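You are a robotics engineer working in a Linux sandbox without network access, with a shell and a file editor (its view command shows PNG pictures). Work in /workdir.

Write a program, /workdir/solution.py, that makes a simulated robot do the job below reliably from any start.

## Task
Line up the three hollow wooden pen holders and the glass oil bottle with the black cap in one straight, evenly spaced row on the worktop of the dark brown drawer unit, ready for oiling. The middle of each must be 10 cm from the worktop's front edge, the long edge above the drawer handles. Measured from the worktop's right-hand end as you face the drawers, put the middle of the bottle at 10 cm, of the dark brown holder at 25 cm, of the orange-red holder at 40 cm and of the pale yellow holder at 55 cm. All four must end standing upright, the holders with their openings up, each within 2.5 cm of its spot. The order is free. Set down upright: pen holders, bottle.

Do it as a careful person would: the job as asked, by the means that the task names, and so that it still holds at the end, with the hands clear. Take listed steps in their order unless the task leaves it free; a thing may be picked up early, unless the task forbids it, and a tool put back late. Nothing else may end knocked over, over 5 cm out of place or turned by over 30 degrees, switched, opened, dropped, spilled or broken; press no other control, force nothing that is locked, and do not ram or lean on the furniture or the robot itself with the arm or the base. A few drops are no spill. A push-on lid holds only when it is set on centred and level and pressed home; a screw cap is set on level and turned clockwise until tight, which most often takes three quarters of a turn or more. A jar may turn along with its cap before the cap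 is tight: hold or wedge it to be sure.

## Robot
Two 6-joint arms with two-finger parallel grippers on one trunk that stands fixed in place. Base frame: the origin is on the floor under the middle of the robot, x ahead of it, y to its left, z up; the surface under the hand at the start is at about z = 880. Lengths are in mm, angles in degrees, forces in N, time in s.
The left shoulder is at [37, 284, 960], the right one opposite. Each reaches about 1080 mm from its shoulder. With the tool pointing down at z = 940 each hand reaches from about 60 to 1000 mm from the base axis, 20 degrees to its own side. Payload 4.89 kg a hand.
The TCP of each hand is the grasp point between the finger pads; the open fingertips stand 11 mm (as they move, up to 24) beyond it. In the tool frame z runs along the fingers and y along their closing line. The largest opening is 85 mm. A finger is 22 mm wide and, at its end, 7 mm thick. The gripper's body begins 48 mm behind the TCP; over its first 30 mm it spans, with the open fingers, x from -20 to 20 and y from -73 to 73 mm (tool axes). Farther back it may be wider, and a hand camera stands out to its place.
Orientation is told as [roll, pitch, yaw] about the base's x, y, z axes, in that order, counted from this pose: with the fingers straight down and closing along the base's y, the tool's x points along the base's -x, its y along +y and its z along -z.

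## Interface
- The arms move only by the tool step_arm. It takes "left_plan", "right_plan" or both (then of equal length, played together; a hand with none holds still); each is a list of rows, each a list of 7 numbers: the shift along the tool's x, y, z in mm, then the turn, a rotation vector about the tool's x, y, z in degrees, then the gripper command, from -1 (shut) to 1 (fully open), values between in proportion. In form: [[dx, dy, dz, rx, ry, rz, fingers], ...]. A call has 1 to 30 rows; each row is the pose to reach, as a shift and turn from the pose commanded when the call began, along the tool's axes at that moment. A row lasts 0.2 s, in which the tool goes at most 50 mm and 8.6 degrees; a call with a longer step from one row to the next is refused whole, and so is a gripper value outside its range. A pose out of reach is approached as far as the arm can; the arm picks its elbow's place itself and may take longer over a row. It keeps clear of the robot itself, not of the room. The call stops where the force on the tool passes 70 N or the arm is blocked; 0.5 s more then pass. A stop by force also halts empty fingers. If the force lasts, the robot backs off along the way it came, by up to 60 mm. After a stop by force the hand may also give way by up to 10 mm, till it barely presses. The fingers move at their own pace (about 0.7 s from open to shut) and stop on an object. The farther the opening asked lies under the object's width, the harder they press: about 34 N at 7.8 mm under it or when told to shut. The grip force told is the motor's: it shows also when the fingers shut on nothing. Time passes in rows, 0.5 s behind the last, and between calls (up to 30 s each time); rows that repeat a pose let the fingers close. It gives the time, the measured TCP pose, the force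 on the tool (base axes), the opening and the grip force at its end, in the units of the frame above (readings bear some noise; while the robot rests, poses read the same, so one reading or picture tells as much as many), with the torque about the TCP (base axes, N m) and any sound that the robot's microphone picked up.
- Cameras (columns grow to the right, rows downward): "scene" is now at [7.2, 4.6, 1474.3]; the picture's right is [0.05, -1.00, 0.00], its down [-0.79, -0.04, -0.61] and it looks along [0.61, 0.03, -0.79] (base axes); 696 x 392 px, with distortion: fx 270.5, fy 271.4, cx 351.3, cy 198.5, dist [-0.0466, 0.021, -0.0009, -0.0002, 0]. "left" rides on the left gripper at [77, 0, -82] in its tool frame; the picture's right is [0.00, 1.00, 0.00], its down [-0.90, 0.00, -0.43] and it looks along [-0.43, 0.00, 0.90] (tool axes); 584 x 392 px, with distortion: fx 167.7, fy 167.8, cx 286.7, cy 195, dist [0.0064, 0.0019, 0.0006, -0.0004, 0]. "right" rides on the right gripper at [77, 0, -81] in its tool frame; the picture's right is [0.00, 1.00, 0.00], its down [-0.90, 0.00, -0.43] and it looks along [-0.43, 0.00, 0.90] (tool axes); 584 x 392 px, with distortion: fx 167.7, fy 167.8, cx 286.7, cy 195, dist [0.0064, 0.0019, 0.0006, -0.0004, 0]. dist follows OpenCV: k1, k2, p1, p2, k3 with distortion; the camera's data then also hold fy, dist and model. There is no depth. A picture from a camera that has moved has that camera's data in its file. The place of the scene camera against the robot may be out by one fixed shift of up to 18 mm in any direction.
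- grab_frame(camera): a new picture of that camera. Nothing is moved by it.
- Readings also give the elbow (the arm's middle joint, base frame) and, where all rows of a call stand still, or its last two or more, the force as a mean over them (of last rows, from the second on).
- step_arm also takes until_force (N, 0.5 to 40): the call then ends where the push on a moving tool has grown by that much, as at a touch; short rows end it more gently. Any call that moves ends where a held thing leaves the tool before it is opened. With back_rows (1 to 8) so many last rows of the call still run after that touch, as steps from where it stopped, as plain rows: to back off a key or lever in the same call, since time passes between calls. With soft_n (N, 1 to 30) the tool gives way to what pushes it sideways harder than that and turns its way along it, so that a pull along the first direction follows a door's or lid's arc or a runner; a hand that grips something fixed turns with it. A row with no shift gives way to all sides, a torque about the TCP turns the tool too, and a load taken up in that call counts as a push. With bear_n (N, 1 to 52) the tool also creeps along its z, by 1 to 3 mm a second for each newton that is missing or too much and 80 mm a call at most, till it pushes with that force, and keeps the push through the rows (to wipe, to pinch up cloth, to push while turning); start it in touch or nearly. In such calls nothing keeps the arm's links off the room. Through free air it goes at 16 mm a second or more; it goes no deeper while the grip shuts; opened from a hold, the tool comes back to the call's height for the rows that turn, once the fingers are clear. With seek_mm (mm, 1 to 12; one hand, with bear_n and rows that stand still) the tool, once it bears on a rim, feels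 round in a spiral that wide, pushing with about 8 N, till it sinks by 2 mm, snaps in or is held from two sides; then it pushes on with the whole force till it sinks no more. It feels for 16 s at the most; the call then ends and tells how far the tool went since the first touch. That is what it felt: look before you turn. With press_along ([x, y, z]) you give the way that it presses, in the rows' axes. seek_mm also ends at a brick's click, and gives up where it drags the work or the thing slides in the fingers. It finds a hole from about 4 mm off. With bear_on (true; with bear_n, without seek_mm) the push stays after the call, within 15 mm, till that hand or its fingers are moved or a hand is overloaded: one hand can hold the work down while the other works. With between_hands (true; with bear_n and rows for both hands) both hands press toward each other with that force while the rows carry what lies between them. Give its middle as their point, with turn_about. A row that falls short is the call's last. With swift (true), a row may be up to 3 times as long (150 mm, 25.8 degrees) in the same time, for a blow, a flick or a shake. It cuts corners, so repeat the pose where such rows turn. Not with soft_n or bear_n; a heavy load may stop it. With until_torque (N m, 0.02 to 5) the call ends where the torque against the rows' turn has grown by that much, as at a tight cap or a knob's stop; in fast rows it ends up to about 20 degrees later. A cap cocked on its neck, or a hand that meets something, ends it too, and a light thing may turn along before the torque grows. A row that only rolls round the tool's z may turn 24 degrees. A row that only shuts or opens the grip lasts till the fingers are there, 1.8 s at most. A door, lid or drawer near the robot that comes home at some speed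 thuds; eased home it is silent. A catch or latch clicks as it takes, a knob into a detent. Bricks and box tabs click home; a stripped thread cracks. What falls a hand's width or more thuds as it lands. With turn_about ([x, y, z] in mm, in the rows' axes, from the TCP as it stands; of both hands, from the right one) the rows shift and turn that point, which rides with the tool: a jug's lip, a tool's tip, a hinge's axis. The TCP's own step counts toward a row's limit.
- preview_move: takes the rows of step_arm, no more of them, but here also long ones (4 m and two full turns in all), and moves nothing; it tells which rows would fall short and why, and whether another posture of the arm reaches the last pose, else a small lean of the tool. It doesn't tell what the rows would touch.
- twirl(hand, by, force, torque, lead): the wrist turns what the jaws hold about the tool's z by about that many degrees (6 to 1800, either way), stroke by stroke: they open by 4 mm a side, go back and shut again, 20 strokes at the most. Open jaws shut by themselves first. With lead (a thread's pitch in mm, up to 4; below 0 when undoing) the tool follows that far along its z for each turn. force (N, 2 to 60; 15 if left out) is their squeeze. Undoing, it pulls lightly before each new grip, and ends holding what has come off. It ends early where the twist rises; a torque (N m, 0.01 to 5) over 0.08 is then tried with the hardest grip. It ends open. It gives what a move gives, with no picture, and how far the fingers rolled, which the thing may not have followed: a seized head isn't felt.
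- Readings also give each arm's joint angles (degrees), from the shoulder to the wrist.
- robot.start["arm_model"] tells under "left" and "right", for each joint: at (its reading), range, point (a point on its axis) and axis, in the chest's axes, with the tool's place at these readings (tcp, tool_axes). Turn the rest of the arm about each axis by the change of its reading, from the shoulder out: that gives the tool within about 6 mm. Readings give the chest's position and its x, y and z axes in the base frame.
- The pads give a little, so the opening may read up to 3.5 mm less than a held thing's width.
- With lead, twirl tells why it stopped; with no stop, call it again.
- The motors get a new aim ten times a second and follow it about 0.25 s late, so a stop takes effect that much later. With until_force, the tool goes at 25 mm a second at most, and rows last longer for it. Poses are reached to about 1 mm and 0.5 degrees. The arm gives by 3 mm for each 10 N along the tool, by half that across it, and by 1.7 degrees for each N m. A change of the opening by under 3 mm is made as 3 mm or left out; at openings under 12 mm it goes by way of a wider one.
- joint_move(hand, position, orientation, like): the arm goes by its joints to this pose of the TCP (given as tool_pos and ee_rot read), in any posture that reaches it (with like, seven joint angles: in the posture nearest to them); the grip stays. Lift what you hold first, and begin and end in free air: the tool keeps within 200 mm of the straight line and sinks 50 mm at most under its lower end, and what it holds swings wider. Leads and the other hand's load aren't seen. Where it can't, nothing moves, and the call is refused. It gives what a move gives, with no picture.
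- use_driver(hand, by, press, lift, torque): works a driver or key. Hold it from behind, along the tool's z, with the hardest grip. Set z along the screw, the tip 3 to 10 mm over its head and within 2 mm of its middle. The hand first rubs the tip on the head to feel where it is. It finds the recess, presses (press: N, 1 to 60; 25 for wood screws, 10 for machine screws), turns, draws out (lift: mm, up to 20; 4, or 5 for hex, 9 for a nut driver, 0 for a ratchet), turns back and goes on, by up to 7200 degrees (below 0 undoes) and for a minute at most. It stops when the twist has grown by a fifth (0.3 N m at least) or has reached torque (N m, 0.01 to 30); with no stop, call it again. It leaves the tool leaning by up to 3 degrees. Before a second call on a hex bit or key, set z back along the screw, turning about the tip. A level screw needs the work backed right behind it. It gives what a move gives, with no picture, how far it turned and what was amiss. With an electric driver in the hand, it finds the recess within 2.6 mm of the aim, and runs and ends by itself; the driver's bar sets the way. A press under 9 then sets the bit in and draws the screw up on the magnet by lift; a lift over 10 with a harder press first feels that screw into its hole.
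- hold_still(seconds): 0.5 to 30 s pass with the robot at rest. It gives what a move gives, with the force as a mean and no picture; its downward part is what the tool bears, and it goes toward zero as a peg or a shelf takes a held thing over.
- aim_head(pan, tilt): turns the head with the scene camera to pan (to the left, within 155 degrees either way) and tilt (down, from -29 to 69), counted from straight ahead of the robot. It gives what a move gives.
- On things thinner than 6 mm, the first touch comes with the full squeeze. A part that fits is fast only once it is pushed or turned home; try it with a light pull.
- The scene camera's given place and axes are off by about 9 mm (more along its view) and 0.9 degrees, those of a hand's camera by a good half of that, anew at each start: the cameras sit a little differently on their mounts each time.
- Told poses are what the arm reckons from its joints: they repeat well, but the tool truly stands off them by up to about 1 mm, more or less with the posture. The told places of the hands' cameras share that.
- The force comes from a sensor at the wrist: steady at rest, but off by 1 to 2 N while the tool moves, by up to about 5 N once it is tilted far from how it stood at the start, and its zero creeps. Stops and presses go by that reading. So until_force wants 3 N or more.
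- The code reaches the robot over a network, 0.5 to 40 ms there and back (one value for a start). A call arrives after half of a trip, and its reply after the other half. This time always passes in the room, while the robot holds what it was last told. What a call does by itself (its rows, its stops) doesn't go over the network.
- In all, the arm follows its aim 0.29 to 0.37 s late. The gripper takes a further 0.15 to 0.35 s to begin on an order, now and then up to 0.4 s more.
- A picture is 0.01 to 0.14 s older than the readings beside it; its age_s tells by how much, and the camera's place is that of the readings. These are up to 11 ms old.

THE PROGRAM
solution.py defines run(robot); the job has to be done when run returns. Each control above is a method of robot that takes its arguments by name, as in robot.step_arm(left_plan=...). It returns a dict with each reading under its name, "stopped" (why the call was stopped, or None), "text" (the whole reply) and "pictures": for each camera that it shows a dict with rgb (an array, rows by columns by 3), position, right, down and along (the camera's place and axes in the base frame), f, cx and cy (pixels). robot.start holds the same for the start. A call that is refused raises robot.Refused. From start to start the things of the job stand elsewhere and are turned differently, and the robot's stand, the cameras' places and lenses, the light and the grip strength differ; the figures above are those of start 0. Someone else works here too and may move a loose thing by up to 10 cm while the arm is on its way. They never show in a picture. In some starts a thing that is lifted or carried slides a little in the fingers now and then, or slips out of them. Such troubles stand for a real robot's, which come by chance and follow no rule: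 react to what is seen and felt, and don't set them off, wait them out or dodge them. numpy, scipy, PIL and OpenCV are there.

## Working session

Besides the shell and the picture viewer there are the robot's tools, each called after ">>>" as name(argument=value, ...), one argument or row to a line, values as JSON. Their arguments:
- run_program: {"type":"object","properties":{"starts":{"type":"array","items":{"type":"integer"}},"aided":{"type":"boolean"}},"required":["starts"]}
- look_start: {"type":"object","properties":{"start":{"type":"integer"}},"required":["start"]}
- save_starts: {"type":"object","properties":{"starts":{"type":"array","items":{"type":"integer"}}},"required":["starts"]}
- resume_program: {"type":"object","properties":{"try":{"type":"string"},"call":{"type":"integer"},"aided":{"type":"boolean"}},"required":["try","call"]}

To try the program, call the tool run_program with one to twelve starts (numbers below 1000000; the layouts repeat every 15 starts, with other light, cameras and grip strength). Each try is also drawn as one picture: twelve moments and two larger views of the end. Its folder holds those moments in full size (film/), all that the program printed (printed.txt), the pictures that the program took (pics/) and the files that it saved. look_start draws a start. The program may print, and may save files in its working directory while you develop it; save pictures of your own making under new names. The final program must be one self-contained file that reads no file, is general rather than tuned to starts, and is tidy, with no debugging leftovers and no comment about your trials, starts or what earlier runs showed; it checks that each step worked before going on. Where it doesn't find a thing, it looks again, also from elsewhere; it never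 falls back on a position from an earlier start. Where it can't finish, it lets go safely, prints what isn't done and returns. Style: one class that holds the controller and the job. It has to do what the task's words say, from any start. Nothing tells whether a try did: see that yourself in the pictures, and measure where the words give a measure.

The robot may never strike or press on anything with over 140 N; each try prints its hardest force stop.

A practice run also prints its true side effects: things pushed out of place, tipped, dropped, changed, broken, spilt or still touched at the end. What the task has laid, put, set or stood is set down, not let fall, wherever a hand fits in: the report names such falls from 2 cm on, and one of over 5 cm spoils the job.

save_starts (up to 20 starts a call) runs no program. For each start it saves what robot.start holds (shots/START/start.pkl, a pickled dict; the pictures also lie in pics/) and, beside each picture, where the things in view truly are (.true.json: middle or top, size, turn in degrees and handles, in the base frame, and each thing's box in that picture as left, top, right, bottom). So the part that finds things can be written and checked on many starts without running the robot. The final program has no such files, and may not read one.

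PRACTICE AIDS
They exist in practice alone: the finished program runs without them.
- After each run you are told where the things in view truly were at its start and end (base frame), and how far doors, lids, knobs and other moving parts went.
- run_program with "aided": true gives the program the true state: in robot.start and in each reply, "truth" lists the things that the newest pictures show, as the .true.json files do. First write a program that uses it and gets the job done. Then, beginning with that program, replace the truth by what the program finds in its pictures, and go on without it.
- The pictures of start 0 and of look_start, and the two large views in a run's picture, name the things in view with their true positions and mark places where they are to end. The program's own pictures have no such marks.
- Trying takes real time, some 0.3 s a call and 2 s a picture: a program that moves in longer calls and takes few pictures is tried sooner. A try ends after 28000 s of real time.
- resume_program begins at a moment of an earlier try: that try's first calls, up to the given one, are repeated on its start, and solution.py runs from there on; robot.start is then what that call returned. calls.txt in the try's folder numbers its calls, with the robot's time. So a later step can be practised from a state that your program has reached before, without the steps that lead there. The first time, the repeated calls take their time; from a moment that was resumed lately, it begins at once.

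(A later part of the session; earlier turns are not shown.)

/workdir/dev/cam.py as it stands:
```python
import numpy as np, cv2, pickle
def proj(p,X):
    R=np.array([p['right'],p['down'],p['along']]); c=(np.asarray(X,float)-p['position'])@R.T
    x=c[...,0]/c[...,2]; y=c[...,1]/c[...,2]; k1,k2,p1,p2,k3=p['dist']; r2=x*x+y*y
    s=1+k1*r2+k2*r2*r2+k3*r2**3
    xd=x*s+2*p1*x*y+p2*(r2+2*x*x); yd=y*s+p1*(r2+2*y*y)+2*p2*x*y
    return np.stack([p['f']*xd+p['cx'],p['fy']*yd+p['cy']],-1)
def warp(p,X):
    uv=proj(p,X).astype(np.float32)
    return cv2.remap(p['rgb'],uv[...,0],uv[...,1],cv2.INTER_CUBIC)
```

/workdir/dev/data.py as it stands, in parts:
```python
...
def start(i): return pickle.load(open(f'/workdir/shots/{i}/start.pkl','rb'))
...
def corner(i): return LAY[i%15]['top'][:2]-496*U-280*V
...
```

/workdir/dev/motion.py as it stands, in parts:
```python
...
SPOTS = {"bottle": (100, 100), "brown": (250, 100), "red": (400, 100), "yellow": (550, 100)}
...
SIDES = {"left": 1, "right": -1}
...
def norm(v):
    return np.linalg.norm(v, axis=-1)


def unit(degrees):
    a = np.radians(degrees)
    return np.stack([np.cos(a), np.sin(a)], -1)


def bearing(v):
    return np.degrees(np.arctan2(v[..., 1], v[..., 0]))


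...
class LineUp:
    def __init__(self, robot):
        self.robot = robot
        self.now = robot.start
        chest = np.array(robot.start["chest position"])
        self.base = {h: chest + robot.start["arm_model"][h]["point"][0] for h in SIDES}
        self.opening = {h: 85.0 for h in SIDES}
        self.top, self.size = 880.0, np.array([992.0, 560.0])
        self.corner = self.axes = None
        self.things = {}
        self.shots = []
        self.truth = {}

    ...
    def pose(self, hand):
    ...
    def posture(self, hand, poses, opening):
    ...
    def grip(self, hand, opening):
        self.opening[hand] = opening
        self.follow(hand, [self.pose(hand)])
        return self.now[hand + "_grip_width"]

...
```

```bash
cd /workdir/dev; cat > t4.py <<'E'
from cam import *
S=pickle.load(open('../runs/006_start1/shots.pkl','rb'))
print([(s['cam'][0],s['tag']) for s in S])
def m(ss,name,cols=3,sc=.9):
    ims=[]
    for s in ss:
        im=s['pic']['rgb'][:,:,::-1].copy(); im=cv2.resize(im,(int(584*sc),int(392*sc)),interpolation=cv2.INTER_AREA); cv2.putText(im,s['cam']+' '+s['tag'],(5,15),0,.5,(0,255,0)); ims.append(im)
    while len(ims)%cols: ims.append(0*ims[0])
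    cv2.imwrite(name,np.vstack([np.hstack(ims[r:r+cols]) for r in range(0,len(ims),cols)]))
m([s for s in S if s['tag']=='calib'],'a.png')
m([s for s in S if s['cam']!='scene' and s['tag'].split()[0] in('high','hover','down')],'b.png',3,.8)
E
python3 t4.py
```

```text
[('s', 'first'), ('s', 'survey'), ('l', 'calib'), ('l', 'calib'), ('l', 'calib'), ('r', 'calib'), ('r', 'calib'), ('r', 'calib'), ('r', 'high red'), ('r', 'hover red'), ('r', 'down red'), ('r', 'held red'), ('r', 'carried red'), ('r', 'placed red'), ('s', 'placed red'), ('l', 'high yellow'), ('l', 'hover yellow'), ('l', 'down yellow'), ('l', 'held yellow'), ('l', 'carried yellow'), ('l', 'placed yellow'), ('s', 'placed yellow'), ('l', 'high brown'), ('l', 'hover brown'), ('l', 'down brown'), ('l', 'held brown'), ('l', 'carried brown'), ('l', 'placed brown'), ('s', 'placed brown'), ('r', 'high bottle'), ('r', 'hover bottle'), ('r', 'down bottle'), ('r', 'held bottle'), ('r', 'carried bottle'), ('r', 'placed bottle'), ('s', 'placed bottle'), ('s', 'final')]
```

View /workdir/dev/a.png

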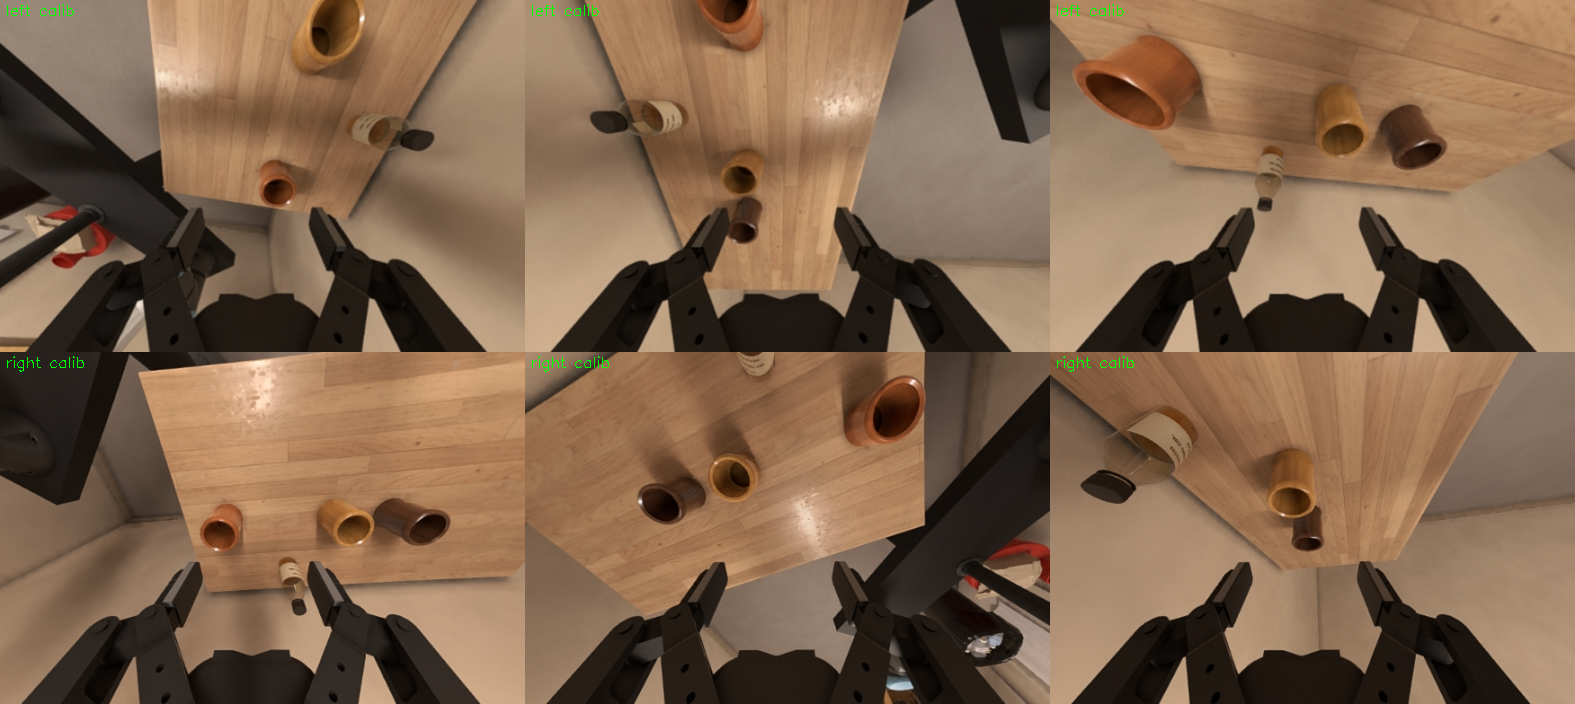

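View /workdir/dev/b.png

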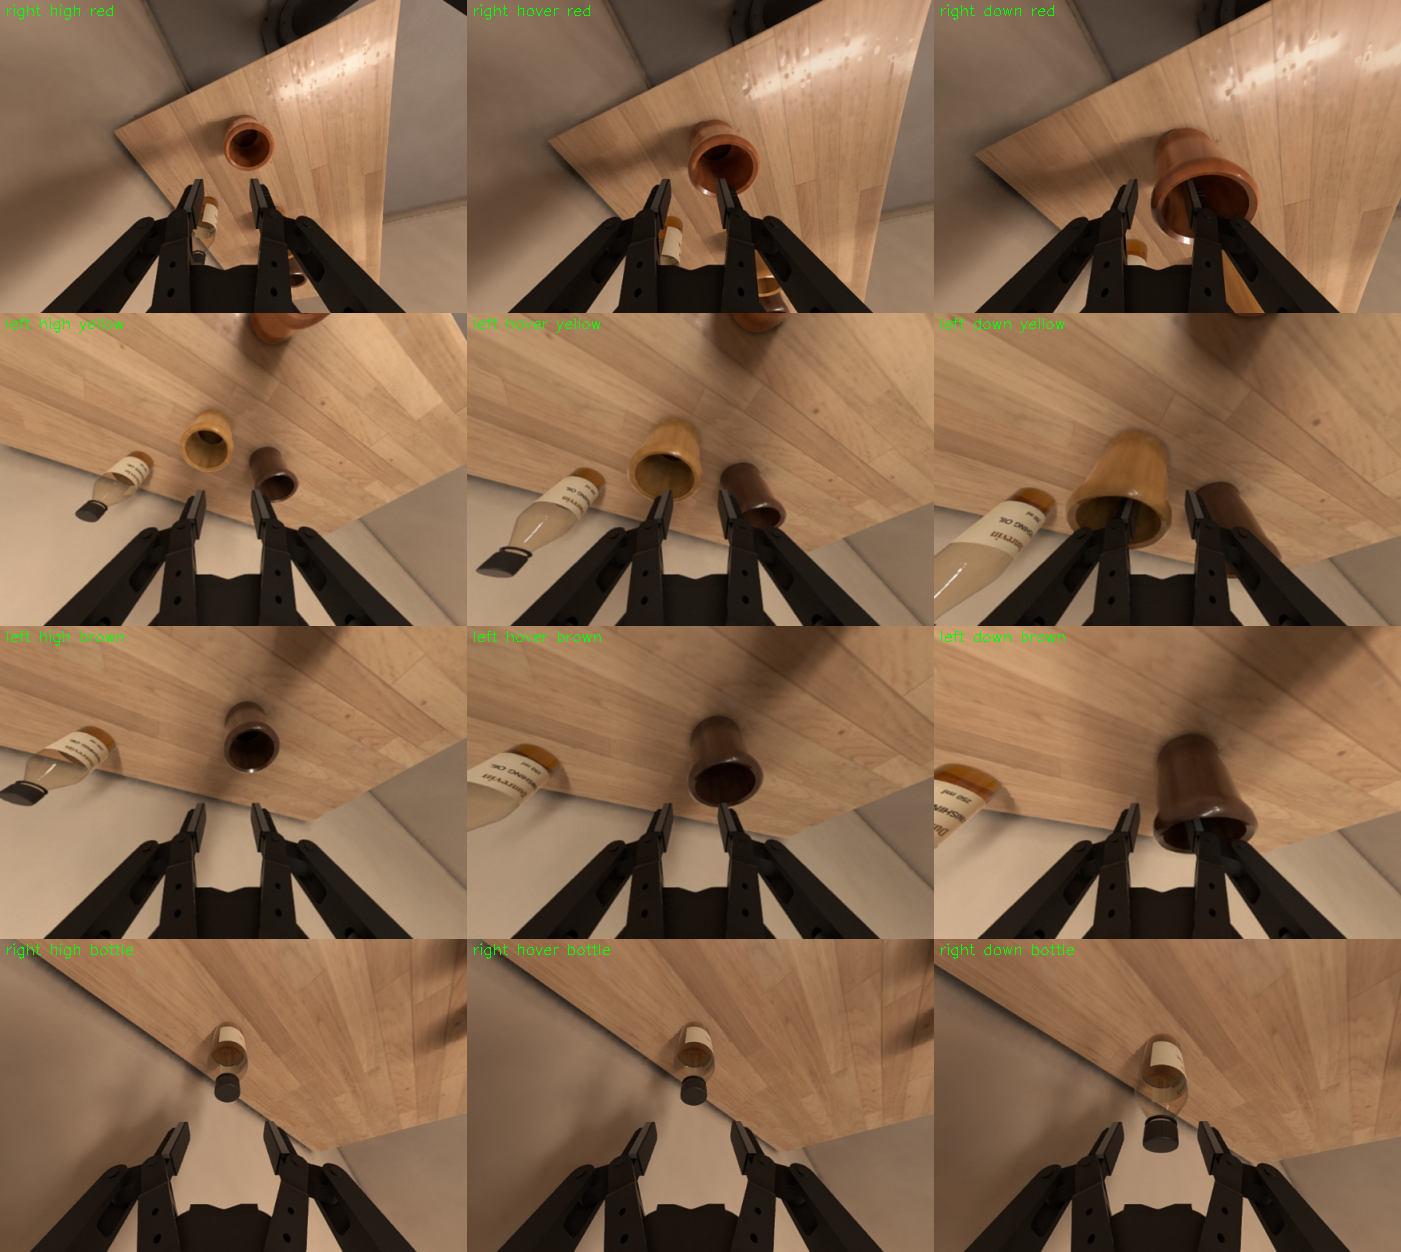

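```bash
cd /workdir/dev; cat > percep.py <<'E'
from motion import *
from scipy.optimize import least_squares


def project(view, points):
    local = (points - view["position"]) @ view["axes"].T
    xy = local[..., :2] / np.maximum(local[..., 2:], 1e-3)
    r2 = np.sum(xy * xy, -1, keepdims=True)
    k1, k2, p1, p2, k3 = view["dist"]
    near = np.minimum(r2, 6)
    bent = xy * (1 + near * (k1 + near * (k2 + near * k3)) + 2 * (xy @ [p2, p1])[..., None]) + near * [p2, p1]
    return np.clip(bent * view["focus"] + view["centre"], -1e4, 1e4)


def sample(image, pixels, outside=0.0):
    flat = pixels.reshape(len(pixels), -1, 2).astype(np.float32)
    values = cv2.remap(image, flat, None, cv2.INTER_LINEAR, borderValue=(outside,) * 4)
    return values.reshape(pixels.shape[:-1] + image.shape[2:])


def corrected(told, error):
    axes = Rotation.from_rotvec(error[3:], degrees=True).as_matrix() @ told["axes"]
    return {**told, "position": told["position"] + error[:3] @ told["axes"], "axes": axes}


class P(LineUp):
    def __init__(self, robot):
        super().__init__(robot)
        self.errors = {c: np.zeros(6) for c in ("scene", "left", "right")}
        self.slab = 30.0

    def view(self, camera, picture):
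        rgb = picture["rgb"].astype(np.float32)
        view = dict(camera=camera, position=np.array(picture["position"]), axes=np.array([picture[k] for k in ("right", "down", "along")]),
                    focus=np.array([picture["f"], picture["fy"]]), centre=np.array([picture["cx"], picture["cy"]]),
                    dist=np.array(picture["dist"], float), rgb=rgb, log=np.log(cv2.GaussianBlur(rgb, (0, 0), 0.8) + 4))
        rows, columns = rgb.shape[:2]
        pixels = np.stack(np.meshgrid(np.arange(1, columns, 3.0), np.arange(1, rows, 3.0)), -1)
        flat = cv2.undistortPoints(((pixels - view["centre"]) / view["focus"]).reshape(-1, 1, 2), np.eye(3), view["dist"])
        true = corrected(view, self.errors[camera])
        rays = np.c_[flat[:, 0], np.ones(len(flat))] @ true["axes"]
        rays /= norm(rays)[:, None]
        hidden = np.zeros(len(rays), bool)
        for hand in SIDES:
            _, centres, radii = self.posture(hand, self.pose(hand), self.now[hand + "_grip_width"])
            away = norm(centres - true["position"])
            apart = away > radii + 20
            hidden |= (rays @ (centres - true["position"])[apart].T > np.sqrt(away**2 - np.minimum(radii, away)**2)[apart]).any(1)
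        view["free"] = cv2.resize(1 - hidden.reshape(pixels.shape[:2]).astype(np.float32), (columns, rows))
        return view

    def find_worktop(self, view):
        features = np.dstack([(view["log"][..., 0] - view["log"][..., 2]) / 0.1, view["log"][..., 0] / 0.3])
        features[view["free"] < 0.5] = np.nan
        cell = 10.0
        grid = np.stack(np.meshgrid(*[np.arange(-1000, 1001, cell)] * 2), -1)
        middle = view["position"][:2] + 700 * unit(bearing(view["axes"][2]))
        long, deep = np.round(self.size / cell).astype(int)
        best = (0,)
        for angle in np.arange(0, 180, 2.0):
            axes = unit(np.array([angle, angle - 90]))
            plan = sample(features, project(view, np.insert(middle + grid @ axes, 2, self.top, -1)), np.nan)
            steps = [sum(np.nan_to_num(np.tanh(np.roll(plan, -k, axis) - np.roll(plan, k, axis))).mean(-1) for k in (2, 4)) / 2
                     for axis in (0, 1)]
            along, across = cv2.blur(steps[0], (long, 1), anchor=(0, 0)), cv2.blur(steps[1], (1, deep), anchor=(0, 0))
            score = (along[:-deep, :-long] - along[deep:, :-long] + across[:-deep, :-long] - across[:-deep, long:]) / 4
            at = np.unravel_index(score.argmax(), score.shape)
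            if score[at] > best[0]:
                best = (score[at], middle + (grid[at] + self.size / 2) @ axes, axes)
        self.score = best[0]
        if best[0] < 0.42:
            return False
        _, centre, axes = best
        self.axes = axes * np.sign((centre - view["position"][:2]) @ axes[1])
        self.corner = centre - self.size / 2 @ self.axes
        return True

    def edge_marks(self, told, reach):
        """Pixels at which the picture shows the worktop's outline, looked for within reach (mm) of the present estimate."""
        view = corrected(told, self.errors[told["camera"]])
        eye = (view["position"][:2] - self.corner) @ self.axes.T
        marks = []
        for axis, far in ((0, 0), (0, 1), (1, 0), (1, 1)):
            outward = (2 * far - 1) * self.axes[axis]
            beyond = (eye[axis] - far * self.size[axis]) * (2 * far - 1) > 0
            along = np.arange(40, self.size[1 - axis] - 30, 30.0)[:, None] + np.linspace(-15, 15, 9)
            points = np.insert(self.corner + far * self.size[axis] * self.axes[axis] + along[..., None] * self.axes[1 - axis],
                               2, self.top - beyond * self.slab, -1)
            pixels = project(view, points)
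            tangent = pixels[:, -1] - pixels[:, 0]
            normal = tangent[:, ::-1] * [1, -1] / (norm(tangent)[:, None] + 1e-9)
            scale = np.sum((project(view, points[:, 4] + np.r_[outward, 0]) - pixels[:, 4]) * normal, -1)
            normal *= np.sign(scale)[:, None]
            offsets = np.arange(-40, 40.1, 0.5)
            strips = pixels[:, :, None] + offsets[:, None] * normal[:, None, None]
            log, rgb = sample(view["log"], strips).mean(1), sample(view["rgb"], strips).mean(1)
            free = sample(view["free"], strips).min(1) > 0.9
            drop = np.roll(log, 3, 1) - np.roll(log, -3, 1)
            strength = (drop[..., 0] - drop[..., 2]) / 0.1 + drop[..., 0] / 0.15
            strength *= np.roll(free, 4, 1) & np.roll(free, -4, 1) & (abs(offsets) < np.clip(reach * abs(scale), 2.5, 36)[:, None])
            slope = norm(np.roll(rgb, 1, 1) - np.roll(rgb, -1, 1)) ** 2
            for k, at in enumerate(strength.argmax(1)):
                if strength[k, at] > 0.8 and free[k, len(offsets) // 2]:
                    near = slice(at - 3, at + 4)
                    offset = np.average(offsets[near], weights=slope[k, near] + 1e-6)
                    marks.append([*points[k, 4], *(pixels[k, 4] + offset * normal[k]), *normal[k], axis, far, beyond, along[k, 4]])
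        return np.reshape(marks, (-1, 11))

    def fit_worktop(self, views, reaches=(60, 30, 12, 5)):
        cameras = list(self.errors)
        prior = np.r_[0, 0, 0, 880, 1000, 560, 30, np.zeros(18)]
        spread_ = np.r_[np.inf, np.inf, np.inf, 5, 10, 10, 5, [12, 12, 12, 0.8, 0.8, 0.8], [3, 3, 4, 0.4, 0.4, 0.4] * 2]

        def adopt(x):
            self.corner, self.axes = x[:2], unit(np.array([x[2], x[2] - 90]))
            self.top, self.size, self.slab = x[3], x[4:6], x[6]
            self.errors = dict(zip(cameras, x[7:].reshape(-1, 6)))

        def misfit(x):
            adopt(x)
            parts = []
            for told, m in zip(views, marks):
                axis = m[:, 7].astype(int)
                xy = self.corner + (m[:, 8] * self.size[axis])[:, None] * self.axes[axis] + m[:, 10:11] * self.axes[1 - axis]
                pixels = project(corrected(told, self.errors[told["camera"]]), np.c_[xy, self.top - m[:, 9] * self.slab])
                parts.append(np.sum((pixels - m[:, 3:5]) * m[:, 5:7], -1))
            off = np.concatenate(parts) / soft
            return np.r_[np.sign(off) * np.sqrt(np.log1p(off**2)), (x - prior) / spread_]

        x = np.r_[self.corner, bearing(self.axes[0]), self.top, self.size, self.slab, np.ravel(list(self.errors.values()))]
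        for reach in reaches:
            marks = [self.edge_marks(view, reach) for view in views]
            soft = max(reach / 12, 0.6)
            fit = least_squares(misfit, x, x_scale=np.minimum(spread_, 5), max_nfev=25)
            x = fit.x
            adopt(x)
        self.marks = marks
        return np.median(abs(fit.fun[:-len(x)])) * soft, len(fit.fun) - len(x)
E
cat > t5.py <<'E'
from percep import *; from data import *
import time,glob,sys
class R: pass
np.set_printoptions(suppress=True,linewidth=200)
def load(d):
    i=int(d.split('start')[1]); S=pickle.load(open(d+'/shots.pkl','rb'))
    r=R(); r.start=start(0); j=P(r); return i,S,j
def mk(j,s):
    j.now=s['state']; return j.view(s['cam'],s['pic'])
def calib(d,verbose=True):
    i,S,j=load(d)
    sv=[s for s in S if s['tag']=='survey']
    if not sv: return
    t=time.time()
    v=mk(j,sv[0]); j.find_worktop(v); c0=j.corner-corner(i)
    j.fit_worktop([v],(60,30,12)); c1=j.corner-corner(i)
    views=[v]+[mk(j,s) for s in S if s['tag']=='calib']
    q=j.fit_worktop(views,(40,20,10,5))
    if verbose: print(i,round(j.score,2),c0.round(),c1.round(),'final uv',((j.corner-corner(i))@np.array([U,V]).T).round(1),bearing(j.axes[0]).round(2),j.top.round(1),j.size.round(1),j.slab.round(1),np.round(q,2),round(time.time()-t,1))
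    return i,S,j,views
if __name__=='__main__':
  for d in sorted(glob.glob('/workdir/runs/006_start*')):
    o=calib(d)
    if not o: continue
    i,S,j,views=o
    print('      ',{k:e.round(1).tolist() for k,e in j.errors.items()})
    if i==1:
        ims=[]
        for v,m in list(zip(views,j.marks))[:6]:
            im=(v['rgb']*(0.6+0.4*v['free'][...,None])+(1-v['free'][...,None])*[0,0,60]).astype(np.uint8)[:,:,::-1].copy()
            for p in m: cv2.circle(im,tuple(np.round(p[3:5]).astype(int)),1,(0,255,0),-1)
            ims.append(im[:,-584:] if v['camera']!='scene' else im[:,56:640])
        cv2.imwrite('a.png',np.vstack([np.hstack(ims[:3]),np.hstack(ims[3:])]))
E
python3 t5.py
```

```text
0 0.71 [-16.  17.] [-14.  11.] final uv [-2.3 -9. ] 44.95 880.5 [995.2 576.4] 32.5 [  0.11 374.  ] 2.7
       {'scene': [7.9, -11.3, -8.9, 0.1, 0.3, 0.5], 'left': [7.1, -3.5, 6.8, 0.0, -0.3, 0.1], 'right': [-0.6, -4.0, -6.6, 0.4, -0.3, -0.3]}
1 0.72 [21.  2.] [10. 20.] final uv [-4.5 -8.4] 45.04 878.8 [994.8 577.2] 31.4 [  0.11 371.  ] 2.7
       {'scene': [13.8, 16.8, -13.8, 0.1, 0.0, -0.3], 'left': [0.5, -3.5, -3.5, 0.4, -0.3, -0.1], 'right': [2.9, -4.3, -3.0, -0.2, 0.0, -0.4]}
11 0.47 [13. -6.] [-15.  -2.] final uv [ -4.1 -10.7] 44.9 878.9 [1001.7  579.9] 30.9 [  0.09 369.  ] 3.0
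       {'scene': [-7.1, 4.1, 9.3, 1.0, 0.1, 0.2], 'left': [-0.3, -3.7, 4.4, 0.4, -0.1, 0.3], 'right': [0.1, 4.1, 0.9, 0.0, 0.4, -0.0]}
2 0.71 [-24. -11.] [-0. 11.] final uv [-5.2 -9.1] 45.0 879.8 [1001.8  580.1] 31.0 [  0.08 365.  ] 3.1
       {'scene': [6.3, 1.3, -17.2, -0.6, 0.4, -0.4], 'left': [-0.8, 1.1, 1.4, -0.1, -0.2, -0.3], 'right': [3.0, 0.4, 3.6, 0.3, 0.4, 0.1]}
4 0.71 [-17.  23.] [-1. 32.] final uv [-1.5 -8.2] 44.99 881.4 [995.  576.2] 32.6 [  0.07 364.  ] 2.8
       {'scene': [25.2, 3.5, -10.7, -0.3, 0.0, -0.9], 'left': [1.9, 0.6, -2.2, 0.0, 0.6, -0.0], 'right': [1.5, 0.6, 3.0, 0.2, -0.0, 0.2]}
5 0.72 [-19.  25.] [17. 17.] final uv [ 0.5 -5.7] 45.0 881.0 [990.  572.8] 31.9 [  0.11 372.  ] 3.1
       {'scene': [15.6, 4.2, -28.6, -0.1, 0.4, 0.5], 'left': [1.7, 0.9, 4.4, -1.4, 0.0, 0.2], 'right': [-1.3, -2.7, 1.5, -0.1, 0.3, 0.1]}
6 0.72 [-15. -24.] [-32. -18.] final uv [-3.  -9.5] 45.03 878.9 [999.5 578.4] 33.3 [  0.09 369.  ] 3.6
       {'scene': [-1.2, 1.2, 1.2, -0.7, 0.8, -0.2], 'left': [0.9, 5.0, 6.6, -0.4, 0.4, 0.2], 'right': [-0.6, 2.9, 5.1, -0.1, -0.1, 0.4]}
7 0.71 [-10.   6.] [-20.  24.] final uv [ -4.7 -12.5] 44.86 876.3 [1001.4  581. ] 34.1 [  0.1 376. ] 3.1
       {'scene': [21.6, 1.4, 1.9, 0.1, 0.5, -0.2], 'left': [6.8, 7.8, 9.8, 0.6, -0.2, -0.2], 'right': [-1.6, -0.1, -2.1, -0.0, 0.5, 0.1]}
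9 0.65 [0. 2.] [-18.  11.] final uv [ -5.  -10.4] 45.0 875.2 [998.8 579.4] 33.5 [  0.11 356.  ] 2.8
       {'scene': [3.7, -1.0, 7.2, 0.6, -0.5, -0.8], 'left': [1.6, 5.5, -6.3, -0.0, -0.1, 0.2], 'right': [-2.4, -2.7, 7.9, 0.4, -0.1, 0.1]}
```

View /workdir/dev/a.png

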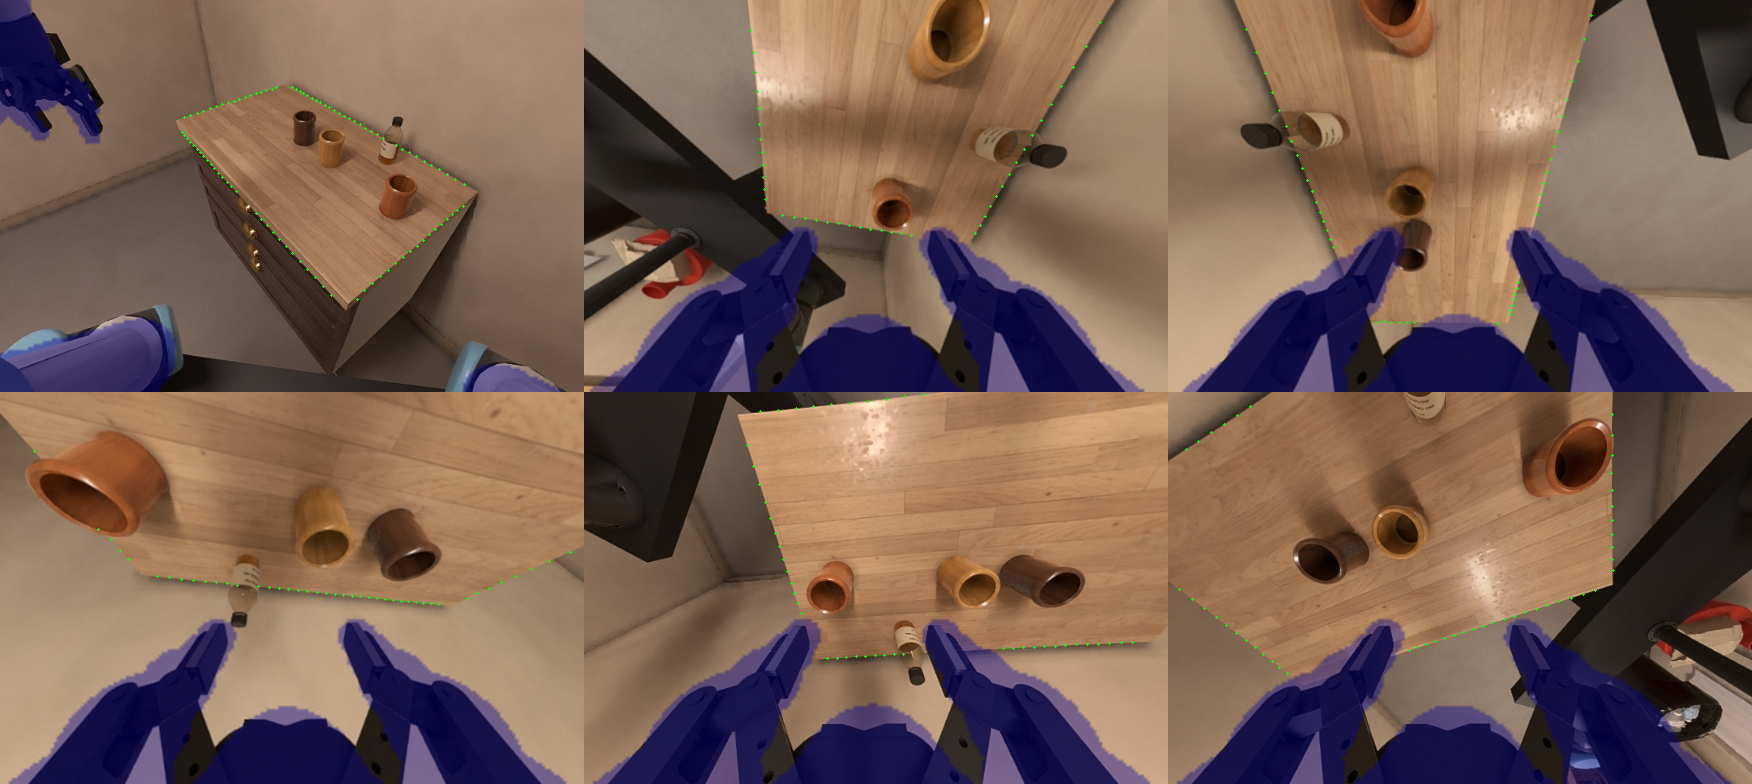

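```bash
cd /workdir/dev; sed -i 's/prior = np.r_\[0, 0, 0, 880, 1000, 560, 30/prior = np.r_[0, 0, 0, 880, 1000, 580, 32/; s/np.inf, np.inf, np.inf, 5, 10, 10, 5,/np.inf, np.inf, np.inf, 1.5, 1.5, 1.5, 2,/' percep.py; sed -i 's/np.array(\[992.0, 560.0\])/np.array([1000.0, 580.0])/' motion.py
cat > t6.py <<'E'
from t5 import *
pts={k:[] for k in('brown','red','yellow','cap','oil','top','black','wall')}
def truthxy(s): return {n:np.array(s['truth'][n]['centre']) for n in SPOTS if n in s['truth']}
CAL={}
for d in sorted(glob.glob('/workdir/runs/006_start*')):
    o=calib(d)
    if not o: continue
    i,S,j,views=o
    CAL[d]=(j.corner,j.axes,j.top,j.size,j.slab,j.errors)
    if i==2:
        out=[]
        for v in (views[4],views[0]):
            a,b=np.meshgrid(np.arange(-40,200,.4),np.arange(200,-40,-.4))
            X=np.insert(corner(i)+a[...,None]*U+b[...,None]*V,2,880,-1)
            im=sample(v['rgb'],project(corrected(v,j.errors[v['camera']]),X)).astype(np.uint8)[:,:,::-1].copy()
            cv2.line(im,(100,400),(100,500),(0,255,0)); cv2.line(im,(100,500),(200,500),(0,255,0)); out.append(im)
        cv2.imwrite('b.png',np.hstack(out))
    for s in S:
        if s['tag'].split()[0] not in('survey','calib','high','final'): continue
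        v=corrected(mk(j,s),j.errors[s['cam']]); T=truthxy(s)
        g=np.stack(np.meshgrid(np.arange(30,970,20.),np.arange(30,550,20.)),-1)
        px=project(v,np.insert(j.corner+g@j.axes,2,880,-1)); ok=sample(v['free'],px)>.9
        L=sample(v['log'],px)[ok]; ref=np.median(L,0)
        def add(k,X):
            px=project(v,X)[None]; ok=sample(v['free'],px)>.9; pts[k].append(sample(v['log'],px)[ok]-ref)
        pts['top'].append(L[::5]-ref)
        rng=np.random.default_rng(0)
        for n,c in T.items():
            rr=lambda r,z0,z1,m=60: np.c_[c[:2]+unit(rng.uniform(0,360,m))*r*np.sqrt(rng.uniform(0,1,(m,1))),880+rng.uniform(z0,z1,m)]
            if n=='bottle': add('cap',rr(9,150,157,20)); add('oil',rr(20,3,18,20))
            else: add(n,rr(30,10,95))
        m=(v['free']<.1)&(v['rgb'].sum(-1)<130); pts['black'].append(v['log'][m][::800]-ref)
        X=np.c_[j.corner+np.c_[rng.uniform(0,1000,40),np.full(40,600)]@j.axes,rng.uniform(850,1050,40)]; add('wall',X)
pickle.dump(CAL,open('cal.pkl','wb'))
col=dict(brown=(30,60,120),red=(0,0,255),yellow=(0,220,255),cap=(255,0,255),oil=(0,255,0),top=(200,200,200),black=(255,120,0),wall=(255,255,0))
ims=[np.zeros((600,600,3),np.uint8) for _ in range(3)]
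for k in ['black','wall','top','brown','red','yellow','oil','cap']:
    L=np.vstack(pts[k]); a=L[:,0]-L[:,1]; b=L[:,1]-L[:,2]; l=L[:,0]
    print(k,len(L),'rg',np.percentile(a,[5,25,50,75,95]).round(2),'gb',np.percentile(b,[5,25,50,75,95]).round(2),'r',np.percentile(l,[5,25,50,75,95]).round(2))
    for im,(x,y) in zip(ims,[((a+.5)*400,(1.4-b)*300),((a+.5)*400,(.5-l)*200),((b+.6)*300,(.5-l)*200)]):
        x=np.clip(x,0,599).astype(int); y=np.clip(y,0,599).astype(int); im[y,x]=col[k]
for im,(x0,y0) in zip(ims,[(200,420),(200,100),(180,100)]): im[y0,::4]=255; im[::4,x0]=255
cv2.imwrite('a.png',np.hstack(ims))
E
python3 t6.py
```

```text
0 0.69 [-37.  24.] [-9.  9.] final uv [ -3.5 -10.2] 44.93 879.7 [1000.   579.2] 32.3 [  0.11 381.  ] 3.1
1 0.74 [ 6. 16.] [13. 19.] final uv [-5.8 -9.4] 45.04 878.9 [999.7 579.9] 32.1 [  0.11 373.  ] 3.2
11 0.55 [6. 2.] [-12.  -5.] final uv [ -3.9 -10.4] 44.91 879.4 [1000.6  579.4] 32.1 [  0.09 369.  ] 2.8
2 0.65 [-38.   3.] [ 3. 10.] final uv [-5.  -8.8] 45.01 879.9 [1000.6  579.6] 32.1 [  0.08 365.  ] 2.8
4 0.7 [-31.  22.] [ 2. 33.] final uv [-2.7 -9.5] 44.97 880.2 [999.9 579.2] 32.3 [  0.08 362.  ] 3.1
5 0.66 [-19.  25.] [21. 17.] final uv [-2.1 -8.1] 44.99 879.7 [999.9 578.7] 32.1 [  0.12 369.  ] 3.2
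6 0.7 [-37. -17.] [-34. -34.] final uv [-3.4 -9.8] 45.04 879.1 [1000.5  579.1] 32.5 [  0.09 369.  ] 3.3
7 0.74 [-22.  27.] [-17.  26.] final uv [ -4.5 -12. ] 44.88 877.9 [1000.   580.1] 32.7 [  0.1 376. ] 2.7
9 0.7 [-7.  9.] [-16.  11.] final uv [ -5.7 -10.3] 45.04 877.1 [999.7 579.8] 32.6 [  0.1 358. ] 3.1
black 4063 rg [-0.14 -0.09 -0.06 -0.03  0.04] gb [-0.2  -0.14 -0.1  -0.06  0.01] r [-2.32 -1.8  -1.6  -1.45 -1.21]
wall 2404 rg [-0.13 -0.11 -0.1  -0.09 -0.04] gb [-0.15 -0.14 -0.13 -0.12 -0.07] r [-0.44 -0.11  0.03  0.08  0.13]
top 19899 rg [-0.05 -0.02 -0.    0.02  0.2 ] gb [-0.05 -0.01 -0.    0.01  0.28] r [-0.7  -0.08 -0.    0.05  0.14]
brown 5278 rg [0.03 0.13 0.18 0.26 0.49] gb [-0.13  0.03  0.09  0.15  0.31] r [-2.18 -1.19 -0.85 -0.69 -0.46]
red 4710 rg [0.19 0.29 0.34 0.48 0.82] gb [0.06 0.21 0.28 0.43 0.69] r [-1.86 -1.18 -0.47 -0.22 -0.02]
yellow 5711 rg [0.08 0.13 0.17 0.21 0.4 ] gb [0.18 0.31 0.36 0.49 0.82] r [-1.47 -0.85 -0.26 -0.1   0.04]
oil 1714 rg [-0.12 -0.1  -0.02  0.26  0.34] gb [-0.1  -0.07  0.    0.35  0.73] r [-0.73 -0.43 -0.18  0.    0.17]
cap 1454 rg [-0.11 -0.09 -0.07 -0.05 -0.01] gb [-0.18 -0.15 -0.13 -0.11 -0.05] r [-1.43 -1.27 -1.18 -1.07 -0.89]
```

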